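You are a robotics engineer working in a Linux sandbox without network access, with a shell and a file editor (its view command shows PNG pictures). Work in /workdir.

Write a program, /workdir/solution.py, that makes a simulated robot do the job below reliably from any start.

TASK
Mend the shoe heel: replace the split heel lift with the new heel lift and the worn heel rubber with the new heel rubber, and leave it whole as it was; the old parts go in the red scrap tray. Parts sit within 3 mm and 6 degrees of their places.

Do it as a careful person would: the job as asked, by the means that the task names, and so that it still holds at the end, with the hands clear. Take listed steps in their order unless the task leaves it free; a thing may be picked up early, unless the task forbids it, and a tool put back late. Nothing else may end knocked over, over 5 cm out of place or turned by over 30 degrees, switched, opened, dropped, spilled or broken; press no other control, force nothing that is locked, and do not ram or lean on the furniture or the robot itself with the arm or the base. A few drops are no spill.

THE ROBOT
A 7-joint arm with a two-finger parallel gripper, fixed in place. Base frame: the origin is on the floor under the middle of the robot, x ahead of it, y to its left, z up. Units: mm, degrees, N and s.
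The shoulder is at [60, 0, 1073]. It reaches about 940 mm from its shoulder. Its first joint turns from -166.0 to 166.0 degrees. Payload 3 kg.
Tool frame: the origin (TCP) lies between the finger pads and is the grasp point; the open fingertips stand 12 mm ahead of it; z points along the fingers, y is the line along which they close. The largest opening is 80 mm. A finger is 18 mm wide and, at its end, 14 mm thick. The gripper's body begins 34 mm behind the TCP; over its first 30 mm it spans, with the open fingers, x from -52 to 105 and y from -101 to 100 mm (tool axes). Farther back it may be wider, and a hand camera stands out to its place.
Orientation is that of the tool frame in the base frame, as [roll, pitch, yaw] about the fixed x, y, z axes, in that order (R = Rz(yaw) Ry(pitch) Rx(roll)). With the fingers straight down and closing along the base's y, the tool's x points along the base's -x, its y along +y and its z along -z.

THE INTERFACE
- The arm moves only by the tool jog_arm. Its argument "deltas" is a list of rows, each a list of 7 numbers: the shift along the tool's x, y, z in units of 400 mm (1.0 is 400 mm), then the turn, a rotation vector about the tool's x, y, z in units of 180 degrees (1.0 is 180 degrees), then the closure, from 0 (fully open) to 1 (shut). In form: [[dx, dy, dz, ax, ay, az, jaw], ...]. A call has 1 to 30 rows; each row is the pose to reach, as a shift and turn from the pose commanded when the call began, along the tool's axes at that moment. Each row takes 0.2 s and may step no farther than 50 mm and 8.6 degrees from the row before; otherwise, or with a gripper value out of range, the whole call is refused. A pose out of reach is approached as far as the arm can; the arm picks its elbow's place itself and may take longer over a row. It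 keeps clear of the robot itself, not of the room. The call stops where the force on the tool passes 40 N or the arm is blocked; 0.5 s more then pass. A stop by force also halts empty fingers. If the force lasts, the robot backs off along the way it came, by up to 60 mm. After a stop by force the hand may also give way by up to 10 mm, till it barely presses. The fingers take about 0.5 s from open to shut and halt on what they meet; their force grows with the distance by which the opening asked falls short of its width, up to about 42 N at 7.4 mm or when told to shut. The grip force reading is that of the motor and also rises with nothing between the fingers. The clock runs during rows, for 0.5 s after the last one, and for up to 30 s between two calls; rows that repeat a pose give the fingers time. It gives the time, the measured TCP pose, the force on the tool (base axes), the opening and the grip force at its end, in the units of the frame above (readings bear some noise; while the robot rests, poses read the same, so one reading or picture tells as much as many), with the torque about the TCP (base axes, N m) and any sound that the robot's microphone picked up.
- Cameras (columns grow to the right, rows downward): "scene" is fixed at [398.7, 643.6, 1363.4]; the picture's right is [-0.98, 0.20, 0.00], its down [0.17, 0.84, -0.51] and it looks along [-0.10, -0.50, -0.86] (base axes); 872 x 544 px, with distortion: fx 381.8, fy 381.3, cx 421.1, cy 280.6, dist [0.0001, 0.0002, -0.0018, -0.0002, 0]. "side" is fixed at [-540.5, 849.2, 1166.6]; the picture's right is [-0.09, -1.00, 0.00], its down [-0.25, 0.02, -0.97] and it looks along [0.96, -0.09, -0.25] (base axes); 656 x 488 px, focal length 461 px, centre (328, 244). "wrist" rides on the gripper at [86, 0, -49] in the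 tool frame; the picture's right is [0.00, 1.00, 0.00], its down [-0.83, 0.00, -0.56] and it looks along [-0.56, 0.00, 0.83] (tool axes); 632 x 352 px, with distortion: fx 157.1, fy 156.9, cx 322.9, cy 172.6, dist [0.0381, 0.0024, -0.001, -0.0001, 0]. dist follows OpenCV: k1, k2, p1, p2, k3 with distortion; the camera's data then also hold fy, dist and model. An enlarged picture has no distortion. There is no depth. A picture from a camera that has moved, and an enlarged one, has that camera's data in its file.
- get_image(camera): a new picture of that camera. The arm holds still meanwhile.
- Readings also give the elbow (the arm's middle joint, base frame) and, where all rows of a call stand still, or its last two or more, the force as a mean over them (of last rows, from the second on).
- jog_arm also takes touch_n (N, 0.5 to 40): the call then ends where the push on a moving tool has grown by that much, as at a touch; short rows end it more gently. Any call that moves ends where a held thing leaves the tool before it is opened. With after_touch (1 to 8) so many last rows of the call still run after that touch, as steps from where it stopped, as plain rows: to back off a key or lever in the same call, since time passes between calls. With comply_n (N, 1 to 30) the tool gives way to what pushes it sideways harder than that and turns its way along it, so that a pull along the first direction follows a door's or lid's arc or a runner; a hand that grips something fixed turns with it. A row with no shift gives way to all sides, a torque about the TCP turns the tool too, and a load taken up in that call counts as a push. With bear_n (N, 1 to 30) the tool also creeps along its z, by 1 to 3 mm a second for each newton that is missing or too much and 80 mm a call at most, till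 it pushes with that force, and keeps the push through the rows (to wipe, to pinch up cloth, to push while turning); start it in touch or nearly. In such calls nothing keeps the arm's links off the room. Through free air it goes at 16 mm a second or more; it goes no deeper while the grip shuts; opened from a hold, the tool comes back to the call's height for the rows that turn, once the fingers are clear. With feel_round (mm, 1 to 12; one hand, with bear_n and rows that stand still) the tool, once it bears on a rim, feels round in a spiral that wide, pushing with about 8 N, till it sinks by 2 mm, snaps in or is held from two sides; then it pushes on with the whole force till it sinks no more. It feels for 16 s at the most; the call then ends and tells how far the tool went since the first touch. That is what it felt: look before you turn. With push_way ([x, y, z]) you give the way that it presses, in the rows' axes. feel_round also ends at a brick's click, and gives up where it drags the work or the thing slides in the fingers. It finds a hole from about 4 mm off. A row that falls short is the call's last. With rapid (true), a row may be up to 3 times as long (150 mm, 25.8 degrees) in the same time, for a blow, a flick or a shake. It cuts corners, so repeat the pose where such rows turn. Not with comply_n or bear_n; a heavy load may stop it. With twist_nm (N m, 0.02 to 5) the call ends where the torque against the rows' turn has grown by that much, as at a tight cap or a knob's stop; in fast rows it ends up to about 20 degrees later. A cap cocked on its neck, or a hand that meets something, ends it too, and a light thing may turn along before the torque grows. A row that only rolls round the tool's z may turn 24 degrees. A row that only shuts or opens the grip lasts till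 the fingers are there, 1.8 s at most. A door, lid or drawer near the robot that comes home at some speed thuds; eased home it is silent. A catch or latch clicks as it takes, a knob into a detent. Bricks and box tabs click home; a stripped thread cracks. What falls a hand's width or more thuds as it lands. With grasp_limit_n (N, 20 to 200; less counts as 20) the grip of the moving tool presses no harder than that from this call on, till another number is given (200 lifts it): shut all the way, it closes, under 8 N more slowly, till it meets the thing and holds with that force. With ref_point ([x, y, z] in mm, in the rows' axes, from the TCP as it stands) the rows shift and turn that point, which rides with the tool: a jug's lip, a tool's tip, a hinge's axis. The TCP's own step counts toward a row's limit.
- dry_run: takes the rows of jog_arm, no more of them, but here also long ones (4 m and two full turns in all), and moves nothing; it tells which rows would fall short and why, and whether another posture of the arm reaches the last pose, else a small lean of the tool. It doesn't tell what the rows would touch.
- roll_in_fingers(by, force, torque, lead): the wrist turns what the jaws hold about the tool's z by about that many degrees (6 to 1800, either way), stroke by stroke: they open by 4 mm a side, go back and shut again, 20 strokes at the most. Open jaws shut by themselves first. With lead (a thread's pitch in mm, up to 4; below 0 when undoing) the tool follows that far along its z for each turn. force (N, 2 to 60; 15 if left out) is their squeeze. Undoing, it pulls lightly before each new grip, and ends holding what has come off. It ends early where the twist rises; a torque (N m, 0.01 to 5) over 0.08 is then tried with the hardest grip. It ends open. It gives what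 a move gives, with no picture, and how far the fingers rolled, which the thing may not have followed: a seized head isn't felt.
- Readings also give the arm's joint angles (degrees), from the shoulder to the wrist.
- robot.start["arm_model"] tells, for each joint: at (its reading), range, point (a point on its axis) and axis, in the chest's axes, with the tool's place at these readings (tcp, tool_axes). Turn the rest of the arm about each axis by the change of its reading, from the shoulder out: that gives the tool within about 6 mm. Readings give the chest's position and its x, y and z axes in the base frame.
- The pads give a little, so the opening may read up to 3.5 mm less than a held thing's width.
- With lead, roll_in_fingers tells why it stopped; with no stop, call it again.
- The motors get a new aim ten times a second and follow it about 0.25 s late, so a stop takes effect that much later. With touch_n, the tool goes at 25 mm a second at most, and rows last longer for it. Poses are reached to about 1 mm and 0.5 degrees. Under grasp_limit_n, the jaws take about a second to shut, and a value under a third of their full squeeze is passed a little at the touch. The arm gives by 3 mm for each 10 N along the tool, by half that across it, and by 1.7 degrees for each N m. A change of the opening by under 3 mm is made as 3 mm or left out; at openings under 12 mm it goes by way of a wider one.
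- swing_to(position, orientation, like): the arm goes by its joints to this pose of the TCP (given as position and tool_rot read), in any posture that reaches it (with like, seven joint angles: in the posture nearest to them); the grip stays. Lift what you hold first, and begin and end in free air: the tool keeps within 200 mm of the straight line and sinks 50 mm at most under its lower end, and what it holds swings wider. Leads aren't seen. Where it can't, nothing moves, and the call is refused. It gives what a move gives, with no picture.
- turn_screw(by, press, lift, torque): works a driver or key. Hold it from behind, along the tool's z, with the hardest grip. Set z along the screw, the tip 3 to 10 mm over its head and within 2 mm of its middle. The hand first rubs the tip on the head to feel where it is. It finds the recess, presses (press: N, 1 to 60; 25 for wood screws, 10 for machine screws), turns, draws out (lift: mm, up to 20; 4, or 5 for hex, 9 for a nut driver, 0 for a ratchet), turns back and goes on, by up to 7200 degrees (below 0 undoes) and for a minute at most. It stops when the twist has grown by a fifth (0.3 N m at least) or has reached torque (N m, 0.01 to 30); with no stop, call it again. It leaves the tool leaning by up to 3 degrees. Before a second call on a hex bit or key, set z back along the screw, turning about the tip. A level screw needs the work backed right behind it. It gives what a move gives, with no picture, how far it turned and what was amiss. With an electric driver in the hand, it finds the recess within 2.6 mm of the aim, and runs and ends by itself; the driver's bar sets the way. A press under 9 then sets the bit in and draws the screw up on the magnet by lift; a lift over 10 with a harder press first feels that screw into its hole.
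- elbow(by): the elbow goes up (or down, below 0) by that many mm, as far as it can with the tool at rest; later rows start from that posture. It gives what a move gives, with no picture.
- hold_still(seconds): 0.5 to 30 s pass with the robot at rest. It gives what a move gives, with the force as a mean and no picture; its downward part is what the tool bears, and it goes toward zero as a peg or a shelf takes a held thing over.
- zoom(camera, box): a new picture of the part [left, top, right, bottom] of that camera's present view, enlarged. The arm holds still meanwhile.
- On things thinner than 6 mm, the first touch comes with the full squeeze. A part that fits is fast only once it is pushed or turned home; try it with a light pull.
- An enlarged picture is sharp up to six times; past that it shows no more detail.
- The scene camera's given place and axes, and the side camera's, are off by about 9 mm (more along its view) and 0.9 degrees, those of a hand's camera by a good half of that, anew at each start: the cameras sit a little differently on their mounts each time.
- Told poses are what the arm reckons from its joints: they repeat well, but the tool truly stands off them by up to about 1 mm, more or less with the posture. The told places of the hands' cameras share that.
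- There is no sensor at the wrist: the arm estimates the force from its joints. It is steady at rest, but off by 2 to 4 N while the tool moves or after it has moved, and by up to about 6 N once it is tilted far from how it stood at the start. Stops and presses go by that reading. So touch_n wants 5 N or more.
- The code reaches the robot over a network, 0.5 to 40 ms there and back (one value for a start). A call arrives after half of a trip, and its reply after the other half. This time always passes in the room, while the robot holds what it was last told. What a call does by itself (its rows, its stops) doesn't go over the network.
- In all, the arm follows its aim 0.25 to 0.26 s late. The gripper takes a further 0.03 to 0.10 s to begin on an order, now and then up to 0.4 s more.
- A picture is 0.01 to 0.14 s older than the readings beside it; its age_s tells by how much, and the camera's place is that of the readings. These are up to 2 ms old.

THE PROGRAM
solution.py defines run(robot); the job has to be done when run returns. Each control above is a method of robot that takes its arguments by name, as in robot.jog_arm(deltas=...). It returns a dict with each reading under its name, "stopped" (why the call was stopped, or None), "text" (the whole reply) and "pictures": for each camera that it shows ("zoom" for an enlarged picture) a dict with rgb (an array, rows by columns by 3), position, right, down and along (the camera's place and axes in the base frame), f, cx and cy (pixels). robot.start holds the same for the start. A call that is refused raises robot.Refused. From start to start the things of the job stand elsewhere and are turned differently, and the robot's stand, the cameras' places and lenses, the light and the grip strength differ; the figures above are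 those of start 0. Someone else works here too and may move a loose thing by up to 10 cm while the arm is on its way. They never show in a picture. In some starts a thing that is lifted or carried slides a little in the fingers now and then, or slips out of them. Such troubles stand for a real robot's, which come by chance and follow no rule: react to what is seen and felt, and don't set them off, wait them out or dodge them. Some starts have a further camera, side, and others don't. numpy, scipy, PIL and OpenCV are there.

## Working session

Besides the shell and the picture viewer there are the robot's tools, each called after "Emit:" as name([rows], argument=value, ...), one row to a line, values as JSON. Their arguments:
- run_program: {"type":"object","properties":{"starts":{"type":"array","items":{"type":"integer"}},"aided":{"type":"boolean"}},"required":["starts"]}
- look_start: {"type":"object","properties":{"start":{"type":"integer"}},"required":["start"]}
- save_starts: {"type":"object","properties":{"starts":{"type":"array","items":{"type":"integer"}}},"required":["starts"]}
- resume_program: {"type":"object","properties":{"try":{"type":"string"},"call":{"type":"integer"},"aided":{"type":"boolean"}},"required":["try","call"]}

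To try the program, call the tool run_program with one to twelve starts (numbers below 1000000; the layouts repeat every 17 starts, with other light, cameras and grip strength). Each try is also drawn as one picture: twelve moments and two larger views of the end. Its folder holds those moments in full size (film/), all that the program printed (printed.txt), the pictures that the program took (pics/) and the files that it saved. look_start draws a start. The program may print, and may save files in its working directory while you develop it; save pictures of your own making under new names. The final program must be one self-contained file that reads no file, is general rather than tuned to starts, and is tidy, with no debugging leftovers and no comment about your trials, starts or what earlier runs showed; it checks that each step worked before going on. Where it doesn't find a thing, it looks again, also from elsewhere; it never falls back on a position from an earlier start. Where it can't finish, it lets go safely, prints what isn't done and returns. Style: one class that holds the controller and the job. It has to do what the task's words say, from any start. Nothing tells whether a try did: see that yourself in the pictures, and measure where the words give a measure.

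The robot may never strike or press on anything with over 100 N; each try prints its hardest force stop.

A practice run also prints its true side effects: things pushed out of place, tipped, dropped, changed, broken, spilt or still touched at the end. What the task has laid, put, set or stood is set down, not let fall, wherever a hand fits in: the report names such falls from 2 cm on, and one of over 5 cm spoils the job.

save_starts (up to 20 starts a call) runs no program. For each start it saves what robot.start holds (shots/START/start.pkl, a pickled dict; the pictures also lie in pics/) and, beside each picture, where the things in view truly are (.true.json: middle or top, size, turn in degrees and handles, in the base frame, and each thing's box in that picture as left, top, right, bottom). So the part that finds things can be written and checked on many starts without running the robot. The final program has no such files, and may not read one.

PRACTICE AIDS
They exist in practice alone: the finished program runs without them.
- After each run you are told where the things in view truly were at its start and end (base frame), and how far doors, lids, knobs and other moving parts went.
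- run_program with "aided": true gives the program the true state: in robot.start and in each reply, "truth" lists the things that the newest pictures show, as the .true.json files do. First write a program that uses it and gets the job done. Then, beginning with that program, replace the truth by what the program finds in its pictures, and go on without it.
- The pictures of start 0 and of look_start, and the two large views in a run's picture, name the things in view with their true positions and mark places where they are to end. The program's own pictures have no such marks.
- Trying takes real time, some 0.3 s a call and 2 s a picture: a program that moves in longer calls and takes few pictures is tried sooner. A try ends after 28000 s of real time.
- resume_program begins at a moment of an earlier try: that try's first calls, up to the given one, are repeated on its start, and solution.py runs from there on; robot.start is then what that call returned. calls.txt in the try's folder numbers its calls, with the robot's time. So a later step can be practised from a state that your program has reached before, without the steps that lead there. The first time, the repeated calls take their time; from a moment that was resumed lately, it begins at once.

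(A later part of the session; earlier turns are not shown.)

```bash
            tool = self.heel @ flat(z=height, yaw=yaw) @ flat(-back) @ downward(0)
            if self.in_reach(tool):
                self.travel(tool)
                view = self.look(worn[:3, 3], 55)
                _, score, marks = self.spot(view, WORN, worn, (35, 35), range(-24, 25, 6), 0, LEVEL)
                if score > 0.7:
                    sightings.append((view, marks))
        if len(sightings) < 4:
            raise RuntimeError('the heel does not show clearly')

        def mount(values):
            return pose(values[:3]) @ self.mount @ step([0, 0, 0, *values[3:6]])

        def misses(values):
            return np.concatenate([
                ((project(view, apply(inv(view['tool'] @ mount(values)) @ worn @ step(values[6:]), points))
                  - marks) * normals).sum(1) for view, (points, marks, normals) in sightings])

        values = np.zeros(12)
        for scale in (20, 5, 1.5):
            values = solve(misses, values, [15, 15, 15, 0.5, 0.5, 0.5, 30, 30, 30, 0.1, 0.1, 10], scale)
        if np.median(abs(misses(values))) > 1.0:
            raise RuntimeError('the views of the heel disagree')
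        worn, self.mount = worn @ step(values[6:]), mount(values)
        self.heel = flat(*worn[:2, 3], worn[2, 3] - PARTS[WORN][3], heading(worn[:, 0]))
        error = self.feel_top(17, 25) - sum(PARTS[WORN][2:])
        self.heel, self.mount = lifted(self.heel, error), lifted(self.mount, -error)
        self.rise(35)
        self.grip(OPEN)

    def feel_top(self, ahead, doubt):
        """Touches the heel with shut fingers till two touches agree; gives its height there."""
        self.grip(0)
        top = self.heel @ flat(ahead, 0, sum(PARTS[self.stack[-1]][2:]) + FINGERTIP) @ downward(0)
        self.move(lifted(top, doubt + 5))
        heights = []
        for pace in (3.0, 1.0, 1.0, 1.0):
            if self.move(lifted(top, -doubt - 8), pace, touch_n=9):
                break
            heights.append(self.tool[2, 3] - FINGERTIP - 0.2 - self.heel[2, 3])
            if len(heights) > 1 and abs(heights[-1] - heights[-2]) < 0.8:
                return heights[-1]
            self.move(lifted(top, self.tool[2, 3] + 5 - top[2, 3]))
        raise RuntimeError('the heel is not felt where it is seen')

    def survey(self):
        """Looks over the bench from three places for the leaflet, the tray, the parts and bare mat."""
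        views = []
        for x, y, yaw in ((250, -20, 0), (90, 0, 0), (-100, -20, -90)):
            self.travel(self.heel @ flat(x, y, 270) @ downward(yaw))
            views.append(self.look())
        away = self.heel @ flat(yaw=180 * ((self.heel[:3, 3] - self.shoulder) @ self.heel[:3, 1] < 0))
        score, strip = max((self.matches(view, 'leaflet', rectangle(LEAFLET_HALF, 10), away @ flat(0, 140),
                                         (250, 90), 2.0, np.arange(-20, 21), count=1)[0] for view in views),
                           key=lambda match: match[0])
        self.leaflet = strip @ flat(0, -10) if score > 0.4 else None
        self.free = False
        for view in views:
            image, seen, _ = self.plan_view(view, self.heel, MAP_HALF, MAP_CELL)
            self.free = self.free | (seen & (self.likeness(image, 'mat') > 0.3))
        self.mark_free(self.free, self.free)
        if not any(self.see_tray(view, self.heel, MAP_HALF) for view in views):
            raise RuntimeError('the red tray is not in sight')
        for name in (NEW_LIFT, NEW_RUBBER):
            if name not in self.stack:
                any(self.see_part(view, name, self.heel, MAP_HALF) for view in views[::-1])

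    def mark_free(self, cells, free):
        self.free = np.where(cells, free, self.free)
        bare = cv2.morphologyEx(self.free.astype(np.uint8), cv2.MORPH_CLOSE, np.ones((3, 3)))
        self.rooms = cv2.distanceTransform(bare, cv2.DIST_L2, 5) * MAP_CELL

    def see_tray(self, view, near, half):
        shape, rim_plane = rectangle(*TRAY_OUTER), near @ flat(z=TRAY_RIM)
        top = self.matches(view, 'tray', shape, rim_plane, half, 4.0, np.arange(-90, 90, 5), count=1)[0][1]
        score, top = self.matches(view, 'tray', shape, top, (20, 20), 1.2, np.arange(-6, 6.1), 20.0, 1)[0]
        if score > 0.9:
            self.tray = top @ flat(z=-TRAY_RIM)
        return score > 0.9

    def see_part(self, view, name, near, half, heights=(0,)):
        place, score, _ = self.spot(view, name, near, half, heights)
        if score > 0.6:
            self.lying[name] = place
        return score > 0.6

    def find_tray(self):
        for _ in range(2):
            self.travel(self.viewpoint(self.tray[:3, 3], 200))
            if self.see_tray(self.look(self.tray[:3, 3], 150), self.tray, (130, 130)):
                return
            self.survey()
        raise RuntimeError('the red tray does not show clearly')

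    def find_part(self, name, near=None):
        """Looks for a loose part, first where it was and then all over the bench."""
        spots = [self.heel @ flat(x, y) for x, y in ((-110, -50), (-40, 70), (60, -100), (-250, -30),
                                                     (130, 70), (220, -90), (340, -20))]
        near = self.lying.pop(name, near)
        for spot in spots if near is None else [near] + spots:
            spot = flat(*spot[:2, 3], self.heel[2, 3])
            self.travel(self.viewpoint(spot[:3, 3], 190))
            if self.see_part(self.look(), name, spot, (190, 190), (0, 8)):
                return
        raise RuntimeError(f'the {name} is not in sight')

    def look_at_heel(self):
        self.travel(self.heel @ flat(-42, 0, 165) @ downward(0))
        return self.look(apply(self.heel, [0, 0, sum(PARTS[self.stack[-1]][2:])]), 45)

    def seated(self, view, name):
        """The part's pose if the view shows it uppermost and in its seat, else None."""
        seat = self.heel @ flat(z=PARTS[name][3])
        place, score, _ = self.fit(view, name, seat, SEATED, pinned=True)
        error = abs(six_of(inv(seat) @ place))
        return place if score > 0.6 and (error < [2.5, 2.5, 2.5, 3, 3, 4]).all() else None

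    # Handling parts

    def check_load(self):
        """Measures how the held part lies in the fingers."""
        name = self.held
        if self.width < 30:
            self.lost()
        view = self.look(apply(self.tool @ self.load, [0, 0, 4]), 42)
        place, score, _ = self.fit(view, name, view['tool'] @ self.load, LOOSE)
        for tilt in (0, 12, -12, 25, -25, 40, -40, 55, -55):
            if score > 0.75:
                break
            plane = view['tool'] @ flat(z=9) @ step([0, 0, 0, 0, tilt, 0]) @ flat(z=-9) @ self.load
            place, score, _ = max((place, score, _), self.spot(view, name, plane, (18, 12), (-5, 0, 5), 30, LOOSE),
                                  key=lambda fit: fit[1])
        if score > 0.45:
            self.load = inv(view['tool']) @ place
        return score > 0.45

    def lost(self):
        name, self.held = self.held, None
        self.lying[name] = flat(*self.tool[:2, 3], self.heel[2, 3])
        self.grip(OPEN)
        raise RuntimeError(f'the {name} is not in the fingers')

    def close_on(self, name, place):
        self.grip(0)
        self.held, self.load = name, inv(self.tool) @ place
        if self.width < 2 * PARTS[name][1] - 6:
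            self.lost()

    def pull_off(self, name, place):
        tool = place @ flat(GRIP_AHEAD, 0, FINGERTIP + 2) @ downward(0)
        tool = flat(*tool[:2, 3], self.heel[2, 3] + PARTS[name][3] + FINGERTIP + 2, heading(tool[:, 0])) @ downward(0)
        self.grip(2 * PARTS[name][1] + 16)
        self.move(lifted(tool, self.aim[2, 3] - tool[2, 3]), 25.0)
        self.move(lifted(tool, 14))
        if self.feel_to(tool, exact=True) > 2.5:
            raise RuntimeError(f'the fingers do not get round the {name}')
        self.close_on(name, place)
        if not (self.rise(8, 2.0) and self.rise(PIN_TOP + 12 - PARTS[name][3], 5.0)):
            raise RuntimeError(f'the {name} does not come off')
        self.stack.remove(name)

    def drag_out(self, name):
        plan = self.plan_drag(name, self.lying[name])
        if plan is None:
            raise RuntimeError(f'the hand cannot get at the {name}')
        start, end = plan
        self.grip(OPEN)
        self.travel(lifted(start, 70))
        if self.feel_to(lifted(start, 8), 5.0) < 3:
            self.feel_to(lifted(start, -4), 1.0)
            self.move(lifted(end, -4), 4.0)
        self.rise(70)
        self.find_part(name)

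    def pick_up(self, name):
        """Takes a loose part, and looks again from right over it before going down."""
        for _ in range(6):
            if name not in self.lying:
                self.find_part(name)
            place = self.lying[name]
            plan = self.plan_grasp(name, place)
            if plan is None:
                self.drag_out(name)
                continue
            over, tool, opening = plan
            self.grip(opening)
            self.travel(over)
            now, score, _ = self.spot(self.look(place[:3, 3], 55), name, place, (15, 15), turn=7.5)
            if score < 0.5:
                self.find_part(name)
                continue
            self.lying[name] = now
            error = six_of(inv(place) @ now)
            if norm(error[:2]) > 4 or abs(error[5]) > 4:
                continue
            tool = place @ flat(*error[:2], 0, error[5]) @ inv(place) @ tool
            if self.feel_to(tool @ flat(z=-12), 5.0) > 3 or self.feel_to(tool) > 2.5:
                self.move(over)
                self.find_part(name)
                continue
            del self.lying[name]
            self.close_on(name, now)
            self.move(over, 8.0)
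            self.check_load()
            return
        raise RuntimeError(f'the {name} could not be picked up')

    def take(self, name):
        """Gets a part into the fingers from wherever it is."""
        if self.held == name:
            return
        if name in self.stack:
            view = self.look_at_heel()
            place = self.seated(view, name)
            if place is not None:
                return self.pull_off(name, place)
            if self.seated(view, self.stack[-2]) is None:
                raise RuntimeError(f'the {name} does not show on the heel')
            self.stack.remove(name)
        self.pick_up(name)

    def set_down(self, place, opening):
        """Lays the held part at a place that the hand stands over, and lets go."""
        self.check_load()
        tool = self.placing(place)
        self.move(lifted(tool, self.aim[2, 3] - tool[2, 3]))
        if self.feel_to(lifted(tool, 14), 5.0) > 3:
            raise RuntimeError(f'something is in the way of the {self.held}')
        self.feel_to(lifted(tool, -1.5), 1.5)
        name, self.held = self.held, None
        self.lying[name] = place
        self.grip(opening)
        self.rise(70)

    def park(self, name):
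        """Puts a part on a bare piece of the mat, turned so that it is easy to take."""
        self.take(name)
        for _ in range(4):
            place = self.plan_parking()
            self.travel(lifted(self.placing(place), 70))
            image, seen, grid = self.plan_view(self.look(place[:3, 3], 70), self.heel, MAP_HALF, MAP_CELL)
            near = seen & (norm(grid - (inv(self.heel) @ place)[:2, 3], axis=2) < 50)
            self.mark_free(near, self.likeness(image, 'mat') > 0.1)
            if self.room(place) > 38:
                return self.set_down(place, self.width + 14)
        raise RuntimeError('no free place on the mat')

    def scrap(self, name):
        if name not in self.lying or not self.in_tray(self.lying[name]):
            self.take(name)
            self.find_tray()
            place = self.plan_scrapping()
            self.travel(lifted(self.placing(place), 70))
            self.set_down(place, self.width + RELEASE)
        self.travel(self.viewpoint(self.tray[:3, 3], 130))
        view = self.look(self.tray[:3, 3], 110)
        self.see_tray(view, self.tray, (130, 130))
        if not self.see_part(view, name, self.tray @ flat(z=TRAY_FLOOR), TRAY_OUTER, (0, 9)):
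            self.find_part(name)
        if not self.in_tray(self.lying[name]):
            raise RuntimeError(f'the {name} is not in the tray')

    def held_square(self):
        """Whether the held part lies in the fingers so that it can go onto the pins."""
        error = abs(six_of(flat(GRIP_AHEAD, 0, FINGERTIP + 2) @ downward(0) @ self.load))
        return bool((error < [10, 4, 4.5, 5, 8, 8]).all())

    def take_square(self, name):
        for _ in range(4):
            self.take(name)
            if self.held_square():
                return
            self.park(name)
        raise RuntimeError(f'the {name} does not stay square in the fingers')

    def put_on(self, name):
        """Threads a part onto the pins, down to its seat."""
        self.take_square(name)
        below = self.seated(self.look_at_heel(), self.stack[-1])
        if below is None:
            raise RuntimeError(f'the {self.stack[-1]} does not show in its seat')
        x, y, _, _, _, yaw = six_of(inv(self.heel) @ below)
        pins, seat = self.heel @ flat(x, y, 0, yaw / 2), PARTS[name][3]

        def at(height):
            return pins @ flat(z=height) @ inv(self.load)

        def height():
            return (inv(pins) @ self.tool @ self.load)[2, 3]

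        self.move(at(PIN_TOP + 28), 20.0)
        self.move(at(PIN_TOP + 14), 5.0, rest=2)
        if not (self.check_load() and self.held_square()):
            raise RuntimeError(f'the {name} has shifted in the fingers')
        self.move(at(PIN_TOP + 7), 3.0, exact=True)
        self.move(at(PIN_TOP + 2.5), 2.0, exact=True)
        self.feel_to(at(PIN_TOP - 4), 1.0, exact=True)
        if height() > PIN_TOP - 1.8:
            self.rise(20)
            raise RuntimeError(f'the {name} missed the pins')
        self.feel_to(at(seat - 1.5), 2.0, 12.0)
        if name == NEW_RUBBER:
            self.press(2.0)
        self.held = None
        self.stack.append(name)
        self.grip(self.width + 14)
        self.rise(PIN_TOP + 25 - seat)

    def refit(self, name):
        if name not in self.stack:
            self.put_on(name)
        view = self.look_at_heel()
        if self.seated(view, name) is None:
            if self.seated(view, self.stack[-2]) is not None:
                self.stack.remove(name)
            raise RuntimeError(f'the {name} is not in its seat')

    def press_home(self):
        self.feel_top(0, 4)
        self.press(2.0)
        height = self.tool[2, 3] - FINGERTIP - self.heel[2, 3]
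        self.rise(35)
        self.grip(OPEN)
        if height > sum(PARTS[NEW_RUBBER][2:]) + 1.2:
            raise RuntimeError(f'the {NEW_RUBBER} is not home')

    def make_handy(self, name):
        """Moves a loose part into the open if the hand cannot take it squarely where it lies."""
        if name not in self.lying:
            self.find_part(name)
        _, tool, opening = self.grasps(name, self.lying[name])[0]
        path = [lifted(tool, rise) for rise in (0, 35, 70)]
        if not self.in_reach(tool) or self.clearance(path, self.hand_points(opening), self.obstacles(name)) < 12:
            self.park(name)

    # The job

    def back_off(self):
        """Brings the hand straight up into free air."""
        if self.held and self.width < 30:
            self.lying[self.held], self.held = flat(*self.tool[:2, 3], self.heel[2, 3]), None
        if self.heel is not None:
            self.rise(max(10, self.heel[2, 3] + 165 - self.tool[2, 3]))
        if not self.held:
            self.grip(OPEN)

    def attempt(self, action, *parts):
        for tries_left in range(4, -1, -1):
            try:
                return action(*parts)
            except (RuntimeError, self.robot.Refused) as trouble:
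                self.back_off()
                if not tries_left:
                    raise RuntimeError(str(trouble)) from trouble
                print(f'Trying again: {trouble}.')

    def get_bearings(self):
        self.heel = None
        self.find_heel()
        self.calibrate()

    def mend(self):
        steps = [('find the heel', self.get_bearings), ('look over the bench', self.survey),
                 ('scrap the', self.scrap, WORN), ('set aside the', self.park, SMALL),
                 ('set aside the', self.park, RED), ('scrap the', self.scrap, SPLIT),
                 ('put on the', self.refit, NEW_LIFT), ('lay out the', self.make_handy, NEW_RUBBER),
                 ('put back the', self.refit, RED), ('put back the', self.refit, SMALL),
                 ('put on the', self.refit, NEW_RUBBER), ('press the rubber home', self.press_home),
                 ('check the', self.scrap, WORN), ('check the', self.scrap, SPLIT),
                 ('check the', self.refit, NEW_RUBBER)]
        for done, (_, action, *parts) in enumerate(steps):
            try:
                self.attempt(action, *parts)
            except RuntimeError as trouble:
                left = '; '.join(' '.join([words, *parts]) for words, _, *parts in steps[done:])
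                print(f'Stopped: {trouble}. Not done: {left}.')
                return
        self.rise(80, 25.0)
        print('The heel is mended and the old parts are in the tray.')


def run(robot):
    HeelMender(robot).mend()
E
cat > wrap.py <<'E'


# ---- dev wrapper
import pickle, time, traceback, sys
_LOG = open('log.txt', 'w'); _VIEWS = []; _M = []
def _p(*a): print(*a, file=_LOG, flush=True)
def _r(x, n=1): return np.round(np.asarray(x, float), n).tolist()
def _rel(P):
    m = _M[0]
    if P is None: return None
    Q = inv(m.heel) @ P if m.heel is not None else P
    return '(%.1f %.1f %.1f y%.1f p%.1f r%.1f)' % (*Q[:3, 3], heading(Q[:, 0]), np.degrees(np.arcsin(Q[2, 0])), np.degrees(np.arcsin(Q[2, 1])))
def _fmt(x):
    if isinstance(x, np.ndarray) and x.shape == (4, 4): return _rel(x)
    if isinstance(x, dict): return 'v%s' % x.get('id')
    if isinstance(x, (tuple, list)): return '[' + ' '.join(_fmt(y) for y in x if not (isinstance(y, tuple) and len(y) == 3 and isinstance(y[0], np.ndarray))) + ']'
    if isinstance(x, (float, np.floating)): return '%.2f' % x
    if isinstance(x, np.ndarray): return str(_r(x))
    return getattr(x, '__name__', str(x))
_depth = [0]; _inner = [0]
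def _trace(name, quiet=False):
    f = getattr(HeelMender, name)
    def g(self, *a, **k):
        if quiet:
            _inner[0] += 1; t = time.process_time()
            try: r = f(self, *a, **k)
            finally: _inner[0] -= 1
            if not _inner[0]:
                _p(' ' * _depth[0] + name, ' '.join(_fmt(x) for x in a[:3]), '->', _fmt(r), '%.1fs' % (time.process_time() - t))
                if name in ('fit', 'spot'): a[0].setdefault('fits', []).append((a[1], r[0], r[1], self.mount, k.get('pinned', False), self.mat_tint))
                if name == 'matches': a[0].setdefault('polys', []).append((a[2], r[0][1], r[0][0], self.mount))
            return r
        _p(' ' * _depth[0] + name.upper(), ' '.join(_fmt(x) for x in a)); _depth[0] += 1
        try: return f(self, *a, **k)
        except RuntimeError as e: _p(' ' * _depth[0] + '!! ' + str(e)); raise
        finally:
            _depth[0] -= 1
            if name == 'calibrate': _p('heel', _r(self.heel[:3, 3], 2), heading(self.heel[:, 0]), 'mount', _r(self.mount[:3, 3] - self.told_mount[:3, 3]), _r(six_of(inv(self.told_mount) @ self.mount)[3:], 2), 'mat', _r(self.mat_tint, 2))
            if name == 'check_load' and self.held: _p(' ' * _depth[0] + ' load', _r(six_of(flat(GRIP_AHEAD, 0, FINGERTIP + 2) @ downward(0) @ self.load)))
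    g.__name__ = name
    setattr(HeelMender, name, g)
for _n in 'fit spot matches plan_grasp plan_drag plan_parking plan_scrapping'.split(): _trace(_n, True)
for _n in ('find_heel calibrate feel_top survey find_tray find_part check_load pull_off drag_out pick_up set_down park scrap put_on refit press_home make_handy back_off ' + globals().get('_MORE', '')).split(): _trace(_n)
_vo = HeelMender.view_of
def _view_of(self, picture):
    v = _vo(self, picture); v['id'] = len(_VIEWS); v['raw'] = picture['rgb']; v['heel'] = self.heel; v['held'] = self.held; v['load'] = self.load; v['call'] = self.robot.n; _VIEWS.append(v); return v
HeelMender.view_of = _view_of
class _Spy:
    def __init__(s, robot): s.r = robot; s.start = robot.start; s.Refused = robot.Refused; s.n = 0
    def zoom(s, **k):
        s.n += 1; r = s.r.zoom(**k)
        if r.get('truth'): _p(' ' * _depth[0] + '  truth', *['%s %s' % (o['name'].replace(' heel', ''), _rel(flat(*o.get('centre', o.get('top')), o['yaw'])) + ('tilt%s' % o['tilt'] if o.get('tilt') else '')) for o in r['truth'] if s.changed(o)])
        return r
    T = {}
    def changed(s, o):
        key = (o['name'], 'centre' in o); v = (o.get('centre', o.get('top')), o['yaw']); c = s.T.get(key) != v; s.T[key] = v; return c
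    def jog_arm(s, **k):
        s.n += 1; r = s.r.jog_arm(**k)
        P = pose(r['position'], Rotation.from_euler('xyz', r['tool_rot'], degrees=True).as_matrix())
        extra = [l for l in r['text'].split('\n') if not l.startswith(('t:', 'position', 'tool_rot', 'ft_force', 'moment', 'width', 'gripper_force', 'joint', 'elbow', 'chest', 'mean force'))]
        _p(' ' * _depth[0] + '  #%d t%.0f n%d' % (s.n, r['t'], len(k['deltas'])), *['%s=%s' % (a[0], b) for a, b in k.items() if a not in ('deltas', 'grasp_limit_n')], _rel(P), 'F', r['ft_force'], 'w', r['width'], ' '.join(extra)[:150])
        return r
def run(robot):
    t = time.process_time()
    try:
        m = HeelMender(_Spy(robot)); _M.append(m); m.mend()
    except Exception: _p(traceback.format_exc()); print(traceback.format_exc()[-600:])
    finally:
        for v in _VIEWS: v.pop('rgb', None)
        pickle.dump(_VIEWS, open('views.pkl', 'wb')); _p('cpu', time.process_time() - t)
E
cat > build.sh <<'E'
#!/bin/bash
cd /workdir/dev && cat src/a_head.py src/b_arm.py src/c_eyes.py src/d_plan.py src/e_job.py > final.py
if [ "$1" = final ]; then cp final.py ../solution.py; else cat final.py wrap.py > ../solution.py; fi
python3 -m py_compile ../solution.py && rm -rf ../__pycache__; python3 -m pyflakes final.py 2>/dev/null; wc -l final.py
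E
chmod +x build.sh && ./build.sh
cat > t7.py <<'E'
import pickle,numpy as np
exec(open('final.py').read())
from lay import L
def und(p):
    K=np.array([[p['f'],0,p['cx']],[0,p.get('fy',p['f']),p['cy']],[0,0,1]]);return dict(p,rgb=cv2.undistort(p['rgb'],K,np.array(p['dist'])))
class R:
    def zoom(s,camera,box): return {'pictures':{'zoom':und(s.start['pictures'][camera])}}
from lay import origin,u,v
for k in range(17):
    r=R();r.start=pickle.load(open(f'../shots/{k}/start.pkl','rb'));m=HeelMender(r)
    a,b=red_patches(m.picture('scene')),red_patches(m.picture('wrist'));ms=sorted(tray_between(x,y)[0] for x in a for y in b)
    p,V=m.find_bench();t0=m.mat_tint;c=m.mat_middle(V,p);o=origin(L[k])
    print(k,np.round(ms[:2],2),np.round([(p-o)@u,(p-o)@v,(p-o)[2]]),np.round([(c-o)@u,(c-o)@v]),t0.round(2),m.mat_tint.round(2),m.shoulder)
E
python3 t7.py
```

```text
1102 final.py
0 [1.18 7.91] [303. -27. -17.] [-50. -36.] [-0.17 -0.12  4.11] [-0.15 -0.1   4.28] [6.0100e+01 1.0000e-01 1.0729e+03]
1 [0.33 5.9 ] [320. -30. -32.] [-75. -42.] [-0.24 -0.06  4.11] [-0.24 -0.06  4.16] [  60.     0.  1072.9]
2 [0.7  7.34] [324. -51. -17.] [-54. -39.] [-0.17 -0.11  4.4 ] [-0.17 -0.09  4.5 ] [  60.    0. 1073.]
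3 [0.32 6.58] [301. -51.  32.] [208. -15.] [-0.25 -0.24  3.87] [-0.22 -0.21  3.93] [  60.2    0.  1073. ]
4 [0.96 4.75] [317. -32.  -7.] [  3. 228.] [-0.08 -0.09  4.39] [ 0.02 -0.07  4.55] [ 6.0000e+01 -1.0000e-01  1.0731e+03]
5 [0.55 6.65] [291. -39.  14.] [-75. -51.] [-0.23 -0.11  4.13] [-0.23 -0.1   4.21] [ 5.9800e+01 -1.0000e-01  1.0731e+03]
6 [0.49 8.13] [318. -33. -25.] [116. -32.] [-0.23 -0.2   3.95] [-0.19 -0.17  4.15] [ 6.000e+01 -1.000e-01  1.073e+03]
7 [0.3  8.49] [319. -35. -34.] [-24. -42.] [-0.23 -0.08  4.12] [-0.2  -0.06  4.33] [  59.8    0.  1073.1]
8 [0.7  6.94] [341. -12. -46.] [-72. -20.] [-0.27 -0.11  4.09] [-0.26 -0.09  4.23] [  60.     0.  1073.1]
9 [0.83 9.9 ] [303. -49.  -0.] [ 69. -26.] [-0.22 -0.15  3.88] [-0.19 -0.12  4.06] [6.0000e+01 1.0000e-01 1.0729e+03]
10 [ 0.93 11.78] [312. -35. -10.] [104. -51.] [-0.26 -0.18  3.93] [-0.22 -0.11  4.21] [ 6.000e+01 -1.000e-01  1.073e+03]
11 [0.31 8.  ] [312. -36.  -3.] [  9. -26.] [-0.2  -0.17  4.04] [-0.18 -0.14  4.19] [6.010e+01 1.000e-01 1.073e+03]
12 [0.48 4.58] [299. -43.   6.] [-79. -52.] [-0.07 -0.13  4.2 ] [-0.09 -0.13  4.22] [6.0000e+01 2.0000e-01 1.0731e+03]
13 [0.74 8.96] [323. -28. -37.] [-24. -25.] [-0.17 -0.14  3.88] [-0.16 -0.1   4.09] [  60.1    0.  1072.9]
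14 [0.54 8.4 ] [326. -28. -42.] [ 15. -19.] [-0.21 -0.13  3.88] [-0.18 -0.1   4.09] [6.0000e+01 1.0000e-01 1.0729e+03]
15 [0.42 6.71] [321. -36.  -7.] [-66. -40.] [-0.27 -0.07  4.09] [-0.26 -0.06  4.25] [ 6.0000e+01 -1.0000e-01  1.0732e+03]
16 [0.45 5.56] [319. -26. -37.] [ 70. -27.] [-0.15 -0.14  3.9 ] [-0.13 -0.08  4.29] [6.0000e+01 1.0000e-01 1.0728e+03]
```

```bash
cd /workdir/dev && ls && cat build.sh && cat src/a_head.py src/b_arm.py
```

```text
base.py
build.sh
cal.pkl
cal1.py
cal2.py
col.py
e1.py
e2.py
e3.py
final.py
lay.py
lf.pkl
meas.py
off.py
sheet.py
src
t1.py
t2.py
t3.py
t4.py
t5.py
t6.py
t7.py
vis0.py
wrap.py
x1.npy
x2.pkl
#!/bin/bash
cd /workdir/dev && cat src/a_head.py src/b_arm.py src/c_eyes.py src/d_plan.py src/e_job.py > final.py
if [ "$1" = final ]; then cp final.py ../solution.py; else cat final.py wrap.py > ../solution.py; fi
python3 -m py_compile ../solution.py && rm -rf ../__pycache__; python3 -m pyflakes final.py 2>/dev/null; wc -l final.py
"""Mends a shoe heel: a new lift for the split one, a new rubber for the worn one.

Units are mm, degrees and N, and poses are 4 x 4 matrices. A part's frame lies on its underside,
midway between its two holes, with x toward its straight edge. The heel's frame lies on the mat
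under the two pins, with x toward the toe.
"""
import itertools

import cv2
import numpy as np
from numpy.linalg import inv, norm
from scipy.spatial.transform import Rotation

WORN, SMALL, RED, SPLIT = 'worn heel rubber', 'small heel lift', 'red heel lift', 'split heel lift'
BROAD, NEW_LIFT, NEW_RUBBER = 'broad heel lift', 'new heel lift', 'new heel rubber'

# The parts are D-shaped plates: length behind the origin, half width, thickness, seat's height.
PARTS = {
    BROAD: (36.3, 29.35, 8.0, 76.0),
    SPLIT: (33.9, 27.9, 8.0, 84.0),
    NEW_LIFT: (33.9, 27.9, 8.0, 84.0),
    RED: (31.8, 26.4, 8.0, 92.0),
    SMALL: (29.0, 24.85, 8.0, 100.0),
    WORN: (26.8, 23.3, 9.55, 108.0),
    NEW_RUBBER: (26.8, 23.3, 9.0, 108.0),
}
FRONT = 25.3
PIN_OFFSET, PIN_TOP = 11.5, 112.8
TRAY_OUTER, TRAY_INNER, TRAY_RIM, TRAY_FLOOR = (55.0, 85.0), (48.0, 78.0), 28.0, 4.0
LEAFLET_HALF, LEAFLET_LENGTH, LEAFLET_LEAN = 215.0, 300.0, 27.0

# Boxes as x, y and z ranges: the hand without its fingers in the tool's frame, and the shoe on
# its stand in the heel's frame, there with the radius of the upright corners.
HAND = ((-24, 24, -102, 102, -64, -34), (-32, 32, -102, 102, -104, -64), (-52, -24, -22, 22, -88, -38),
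        (62, 110, -18, 18, -80, -30), (30, 80, -8, 8, -112, -62), (-35, 35, -105, 105, -165, -104),
        (-58, 58, -58, 58, -300, -104))
SHOE = ((-31, 93, -45, 45, 0, 10, 8), (-39, 90, -32, 32, 0, 76, 31), (25, 62, -32, 32, 0, 86, 0),
        (60, 130, -38, 38, 0, 108, 0), (85, 210, -42, 42, 0, 118, 40),
        (-15, 15, -3, 3, 0, PIN_TOP, 3))
FINGER = ((14, -7, 12), (20, -19, -7), (26, -34, -19))  # thickness over a z range
FINGERTIP, OPEN, RELEASE, GRIP_AHEAD = 12.0, 80.0, 6.0, 2.0
MAP_HALF, MAP_CELL = (480, 280), 4
GRIP_FORCE, PRESS_FORCE = 40, 30

# Ranges of log(red / green), log(blue / green) and log(brightness), less those of the mat.
TINTS = {
    'mat': ((-0.50, -0.45, -1.8), (0.11, 0.12, 0.9)),
    'tray': ((1.00, -0.90, -1.2), (2.50, 0.10, 0.9)),
    'leaflet': ((0.16, -0.04, 0.2), (0.36, 0.14, 1.5)),
    BROAD: ((0.55, -0.60, -1.1), (0.95, -0.12, 0.2)),
    SPLIT: ((0.18, -0.15, -0.5), (0.40, 0.09, 0.8)),
    NEW_LIFT: ((0.38, -0.60, 0.1), (0.72, -0.22, 1.4)),
    RED: ((0.85, -0.65, -0.7), (1.50, -0.05, 0.7)),
    SMALL: ((0.20, -0.30, 0.3), (0.42, -0.05, 1.4)),
    WORN: ((0.18, -0.14, -0.8), (0.38, 0.12, 0.7)),
    NEW_RUBBER: ((-0.15, -0.15, -3.0), (0.60, 0.35, -0.7)),
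}

# How far a fit may stray from its guess: shifts along x, y, z, then turns about them.
ON_PLANE = (10, 10, 1.0, 0.2, 0.2, 15)
SEATED = (3, 3, 2.0, 1.0, 1.0, 4)
LEVEL = (10, 10, 15, 0.5, 0.5, 15)
LOOSE = (8, 8, 8, 6, 10, 10)


def pose(position, rotation=np.eye(3)):
    frame = np.eye(4)
    frame[:3, :3], frame[:3, 3] = rotation, position
    return frame


def step(six):
    """The pose of a shift and a rotation vector."""
    return pose(six[:3], Rotation.from_rotvec(six[3:], degrees=True).as_matrix())


def six_of(frame):
    return np.r_[frame[:3, 3], Rotation.from_matrix(frame[:3, :3]).as_rotvec(degrees=True)]


def flat(x=0.0, y=0.0, z=0.0, yaw=0.0):
    return step([x, y, z, 0, 0, yaw])


def apply(frame, points):
    return np.asarray(points, float) @ frame[:3, :3].T + frame[:3, 3]


def heading(vector):
    return np.degrees(np.arctan2(vector[1], vector[0]))


def wrap(angle):
    return (angle + 180) % 360 - 180


def downward(yaw, lean=0.0):
    """The tool's pose with the fingers down and its x along yaw; lean raises the camera's side."""
    return flat(yaw=yaw) @ step([0, 0, 0, 180, 0, 0]) @ step([0, 0, 0, 0, lean, 0])


def lifted(frame, by):
    return flat(z=by) @ frame


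def between(start, goal, pace, swing=None):
    """Poses from start to goal, pace mm apart at most; swing is the turn about the vertical."""
    if swing is None:
        swing = wrap(heading(goal[:, 1]) - heading(start[:, 1]))
    shift = goal[:3, 3] - start[:3, 3]
    tilt = six_of(inv(start) @ flat(yaw=-swing) @ goal) * [0, 0, 0, 1, 1, 1]
    count = int(max(norm(shift) / pace, (abs(swing) + norm(tilt)) / 7.5)) + 1
    return [pose(start[:3, 3] + k * shift, (flat(yaw=k * swing) @ start @ step(k * tilt))[:3, :3])
            for k in np.arange(1, count + 1) / count]


def camera_pose(picture):
    axes = np.array([picture['right'], picture['down'], picture['along']]).T
    return pose(picture['position'], Rotation.from_matrix(axes).as_matrix())


def skin(boxes, spacing=8.0):
    """Points on the faces of boxes."""
    clouds = []
    for box in boxes:
        low, high = np.array(box[0:6:2]), np.array(box[1:6:2])
        axes = [np.linspace(a, b, int(np.ceil((b - a) / spacing)) + 1) for a, b in zip(low, high)]
        points = np.stack(np.meshgrid(*axes), -1).reshape(-1, 3)
        clouds.append(points[((points == low) | (points == high)).any(1)])
    return np.vstack(clouds)


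def distance(points, box):
    """The least distance from the points to a box with rounded upright corners."""
    low, high, radius = np.array(box[0:6:2]), np.array(box[1:6:2]), box[6]
    gap = abs(points - (low + high) / 2) - (high - low) / 2 + [radius, radius, 0]
    across = np.hypot(*np.maximum(gap[:, :2], 0).T) + np.minimum(gap[:, :2].max(1), 0) - radius
    up = gap[:, 2]
    return (np.hypot(np.maximum(across, 0), np.maximum(up, 0)) + np.minimum(np.maximum(across, up), 0)).min()


def part_box(name):
    back, half, thickness, _ = PARTS[name]
    return -back, FRONT, -half, half, 0, thickness, 0


def outline(name):
    """A part's corners, anticlockwise."""
    back, half = PARTS[name][:2]
    turn = np.linspace(np.pi / 2, 1.5 * np.pi, 13)
    arc = np.c_[half - back + half * np.cos(turn), half * np.sin(turn)]
    return np.vstack([[FRONT, -half], [FRONT, half], arc])


def rectangle(half_x, half_y):
    return np.array([[1, -1], [1, 1], [-1, 1], [-1, -1]]) * [half_x, half_y]


def rim(corners, spacing):
    """Points along a polygon and its outward normals there."""
    points, normals = [], []
    for a, b in zip(corners, np.roll(corners, -1, axis=0)):
        count = max(1, round(norm(b - a) / spacing))
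        points.append(a + (np.arange(count)[:, None] + 0.5) / count * (b - a))
        normals.append(np.tile([b[1] - a[1], a[0] - b[0]] / norm(b - a), (count, 1)))
    return np.vstack(points), np.vstack(normals)


def circles(name, pinned):
    """The round marks on a part as x, radius and z: a nail's head, the pins' tips or the holes."""
    thickness, seat = PARTS[name][2:]
    if name in (WORN, NEW_RUBBER):
        return [(11.3, 2.3, thickness)] if name == WORN else []
    rings = [(1.76, PIN_TOP - seat), (3.0, PIN_TOP - 1.25 - seat)] if pinned else [(3.5, thickness)]
    return [(x, radius, z) for x in (PIN_OFFSET, -PIN_OFFSET) for radius, z in rings]


def visible_edges(name, eye, pixel, pinned):
    """Points and tangents of the part's edges that a camera at eye can tell apart."""
    points, normals = rim(outline(name), 1.8)
    top = np.full(len(points), PARTS[name][2])
    if name == WORN:
        top -= 0.1 * np.maximum(0, 9.8 - points[:, 0] + 0.52 * points[:, 1])
    wall = ((eye[:2] - points) * normals).sum(1) * top / norm(eye)
    upper = (wall <= 0) | ((wall > 4 * pixel) & (name != NEW_RUBBER))
    lower = wall > 0
    edges = [np.c_[points, top, normals][upper], np.c_[points, 0 * top, normals][lower]]
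    turn = np.radians(np.arange(0, 360, 22.5))
    ring = np.c_[np.cos(turn), np.sin(turn)]
    for x, radius, z in circles(name, pinned):
        edges.append(np.c_[radius * ring + [x, 0], np.full(len(ring), z), ring])
    edges = np.vstack(edges)
    return edges[:, :3], np.c_[-edges[:, 4], edges[:, 3], np.zeros(len(edges))]


def project(view, points):
    """The pixels of points given in the camera's frame."""
    depth = np.maximum(points[..., 2:], 1.0)
    return view['f'] * points[..., :2] / depth + [view['cx'], view['cy']]


def sample(image, pixels):
    pixels = np.clip(pixels, -1e4, 1e4).astype(np.float32)
    return cv2.remap(image, pixels[..., 0], pixels[..., 1], cv2.INTER_LINEAR,
                     borderMode=cv2.BORDER_REPLICATE)


def in_picture(view, pixels):
    rows, columns = view['rgb'].shape[:2]
    return ((pixels > 3) & (pixels < [columns - 4, rows - 4])).all(-1)


def nearest_edges(view, pixels, normals, reach):
    """For each pixel, the edge next to it along its normal, and whether there is one."""
    offsets = np.arange(-reach - 1, reach + 1.01, 0.5)
    across = pixels[:, None] + offsets[:, None] * normals[:, None]
    along = np.c_[-normals[:, 1], normals[:, 0]][:, None]
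    profile = np.mean([sample(view['rgb'], across + k * along) for k in (-2, -1, 0, 1, 2)], axis=0)
    slope = norm(profile[:, 2:] - profile[:, :-2], axis=2)
    before, here, after, offsets = slope[:, :-2], slope[:, 1:-1], slope[:, 2:], offsets[2:-2]
    peaks = (here >= before) & (here > after) & (here > 2.2)
    merit = peaks * np.sqrt(here) * np.exp(-(offsets / reach) ** 2)
    best = np.arange(len(pixels)), merit.argmax(1)
    bend = np.minimum((before - 2 * here + after)[best], -1e-6)
    offset = offsets[best[1]] + np.clip(0.25 * (before - after)[best] / bend, -0.5, 0.5)
    return pixels + offset[:, None] * normals, peaks[best] & in_picture(view, pixels)


def solve(residual, start, slack, scale):
    """Robust least squares, with each unknown held near zero by its slack."""
    values, prior = np.array(start, float), np.diag(np.asarray(slack, float) ** -2)
    for _ in range(6):
        error = residual(values)
        slope = np.array([residual(values + 0.01 * unit) - error
                          for unit in np.eye(len(values))]) / 0.01
        weighted = slope / (scale ** 2 + error ** 2) / 4
        values -= np.linalg.solve(weighted @ slope.T + prior, weighted @ error + prior @ values)
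    return values


def tint(rgb):
    rgb = np.asarray(rgb, np.float32) + 4
    return np.log(np.stack([rgb[..., 0] / rgb[..., 1], rgb[..., 2] / rgb[..., 1], rgb.mean(-1)], -1))


def red_patches(picture):
    """The larger red patches: the ray to each, its solid angle and the greener colour round it."""
    colour = tint(cv2.GaussianBlur(picture['rgb'], (0, 0), 1.0))
    count, labels, stats, centres = cv2.connectedComponentsWithStats((colour[..., 0] > 0.9).astype(np.uint8))
    patches = []
    for label in sorted(range(1, count), key=lambda label: -stats[label, cv2.CC_STAT_AREA])[:5]:
        area, mask = stats[label, cv2.CC_STAT_AREA], (labels == label).astype(np.uint8)
        ring = colour[cv2.dilate(mask, np.ones((int(np.sqrt(area) * 0.6) + 5,) * 2, np.uint8)) > mask]
        ray = np.r_[(centres[label] - [picture['cx'], picture['cy']]) / picture['f'], 1]
        patches.append({'eye': np.array(picture['position']),
                        'ray': camera_pose(picture)[:3, :3] @ ray / norm(ray),
                        'angle': area / picture['f'] ** 2 / norm(ray) ** 3,
                        'round': np.median(ring[ring[:, 0] <= np.percentile(ring[:, 0], 35)], axis=0)})
    return patches


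def tray_between(first, second):
    """Where the rays to two red patches meet, and how badly that suits the tray."""
    rays, gap = np.c_[first['ray'], -second['ray']], second['eye'] - first['eye']
    ranges = np.linalg.lstsq(rays, gap, rcond=None)[0]
    if ranges.min() < 100 or first['ray'] @ second['ray'] > 0.97:
        return np.inf, None
    areas = np.array([first['angle'], second['angle']]) * ranges ** 2
    misfit = norm(rays @ ranges - gap) / 30 + abs(np.log(areas / (3.3 * np.prod(TRAY_OUTER)))).sum()
    return misfit, (first['eye'] + ranges[0] * first['ray'] + second['eye'] + ranges[1] * second['ray']) / 2


def edge_field(image):
    """Each pixel's edge as a doubled-angle vector: 0 long on plain ground, 1 on a clear edge."""
    logs = np.log(image + 12)
    dx, dy = (cv2.Sobel(logs, cv2.CV_32F, *order, scale=1 / 8) for order in ((1, 0), (0, 1)))
    xx, yy, xy = (dx * dx).sum(2), (dy * dy).sum(2), (dx * dy).sum(2)
    return np.dstack([xx - yy, 2 * xy]) / (xx + yy + 0.002)[..., None]


def stencil(corners, drop, radius):
    """Weights that reward a plate's colour and edges; its underside shows shifted by drop."""
    inside = np.zeros((2 * radius + 1,) * 2, np.uint8)
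    hull = cv2.convexHull(np.round((np.vstack([corners, corners + drop]) + radius) * 16).astype(np.int32))
    cv2.fillConvexPoly(inside, hull, 1, shift=4)
    band = cv2.dilate(inside, cv2.getStructuringElement(cv2.MORPH_ELLIPSE, (9, 9))) - inside
    weights = np.zeros(inside.shape + (3,), np.float32)
    weights[..., 0] = inside / inside.sum() - band / band.sum()
    points, normals = rim(corners, 0.7)
    wall = normals @ drop > 1
    points, normals = np.vstack([points, points[wall] + drop]), np.vstack([normals, normals[wall]])
    columns, rows = np.round(points + radius).astype(int).T
    doubled = np.c_[normals[:, 0] ** 2 - normals[:, 1] ** 2, 2 * normals.prod(1)]
    np.add.at(weights[..., 1:], (rows, columns), doubled / len(points))
    return weights


class HeelMender:
    """Drives the arm, reads its pictures and does the job. A failed step raises RuntimeError."""

    def __init__(self, robot):
        self.robot = robot
        self.note(robot.start)
        self.aim, self.opening = self.tool, OPEN
        self.shoulder = np.add(robot.start['chest position'], robot.start['arm_model']['point'][1])
        self.told_mount = inv(self.tool) @ camera_pose(robot.start['pictures']['wrist'])
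        self.mount = self.told_mount
        self.hand_skin = skin(HAND)
        self.mat_tint = self.heel = self.leaflet = self.tray = self.free = None
        self.stack = [BROAD, SPLIT, RED, SMALL, WORN]
        self.lying = {}
        self.held = self.load = None

    # Moving

    def note(self, reply):
        turn = Rotation.from_euler('xyz', reply['tool_rot'], degrees=True)
        self.tool, self.width = pose(reply['position'], turn.as_matrix()), reply['width']

    def follow(self, path, rest=0, **limits):
        """Runs through the poses and rests at the last for some rows; False if it was stopped."""
        while path:
            leg, path = path[:20], path[20:]
            rows = [[*(six_of(inv(self.aim) @ goal) / [400, 400, 400, 180, 180, 180]).tolist(),
                     1 - self.opening / OPEN] for goal in leg + leg[-1:] * (0 if path else rest)]
            reply = self.robot.jog_arm(deltas=rows, grasp_limit_n=GRIP_FORCE, **limits)
            self.note(reply)
            if reply['stopped']:
                self.aim = self.tool
                return False
            self.aim = leg[-1]
        return True

    def trust_reading(self, share):
        """Rows start from the commanded pose, which isn't told: draws its estimate to the reading."""
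        error = six_of(inv(self.aim) @ self.tool)
        self.aim = self.aim @ step(error * (share if norm(error) < 3 else 1))

    def move(self, goal, pace=10.0, exact=False, rest=0, **limits):
        """Goes straight to the goal, pace mm in each row; False if it was stopped."""
        self.trust_reading(1.0 if exact else 0.3)
        return self.follow(between(self.aim, goal, pace), rest, **limits)

    def feel_to(self, goal, pace=2.0, force=10.0, exact=False):
        """Goes gently to the goal, or till it touches; gives the distance that is left."""
        for _ in range(2):
            before = self.tool
            if self.move(goal, pace, exact, touch_n=force) or norm((self.tool - before)[:3, 3]) < 1.5:
                break
            if norm((self.tool - goal)[:3, 3]) < 3:
                break
        return norm((self.tool - goal)[:3, 3])

    def rise(self, by, pace=10.0):
        return self.move(lifted(self.aim, by), pace)

    def travel(self, goal):
        """Goes to the goal through free air: straight if it can, else over the top."""
        for _ in range(2):
            self.trust_reading(0.3)
            if not self.follow(self.route(self.aim, goal), rest=2):
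                raise RuntimeError('the arm was stopped on its way')
            if norm(six_of(inv(goal) @ self.tool)) < 4:
                return
        raise RuntimeError('the arm cannot reach a pose')

    def grip(self, opening):
        self.opening = float(np.clip(opening, 0, OPEN))
        self.follow([self.aim], rest=2)

    def press(self, seconds):
        self.follow([self.aim], rest=round(seconds / 0.2), bear_n=PRESS_FORCE)
        self.aim = self.tool
```

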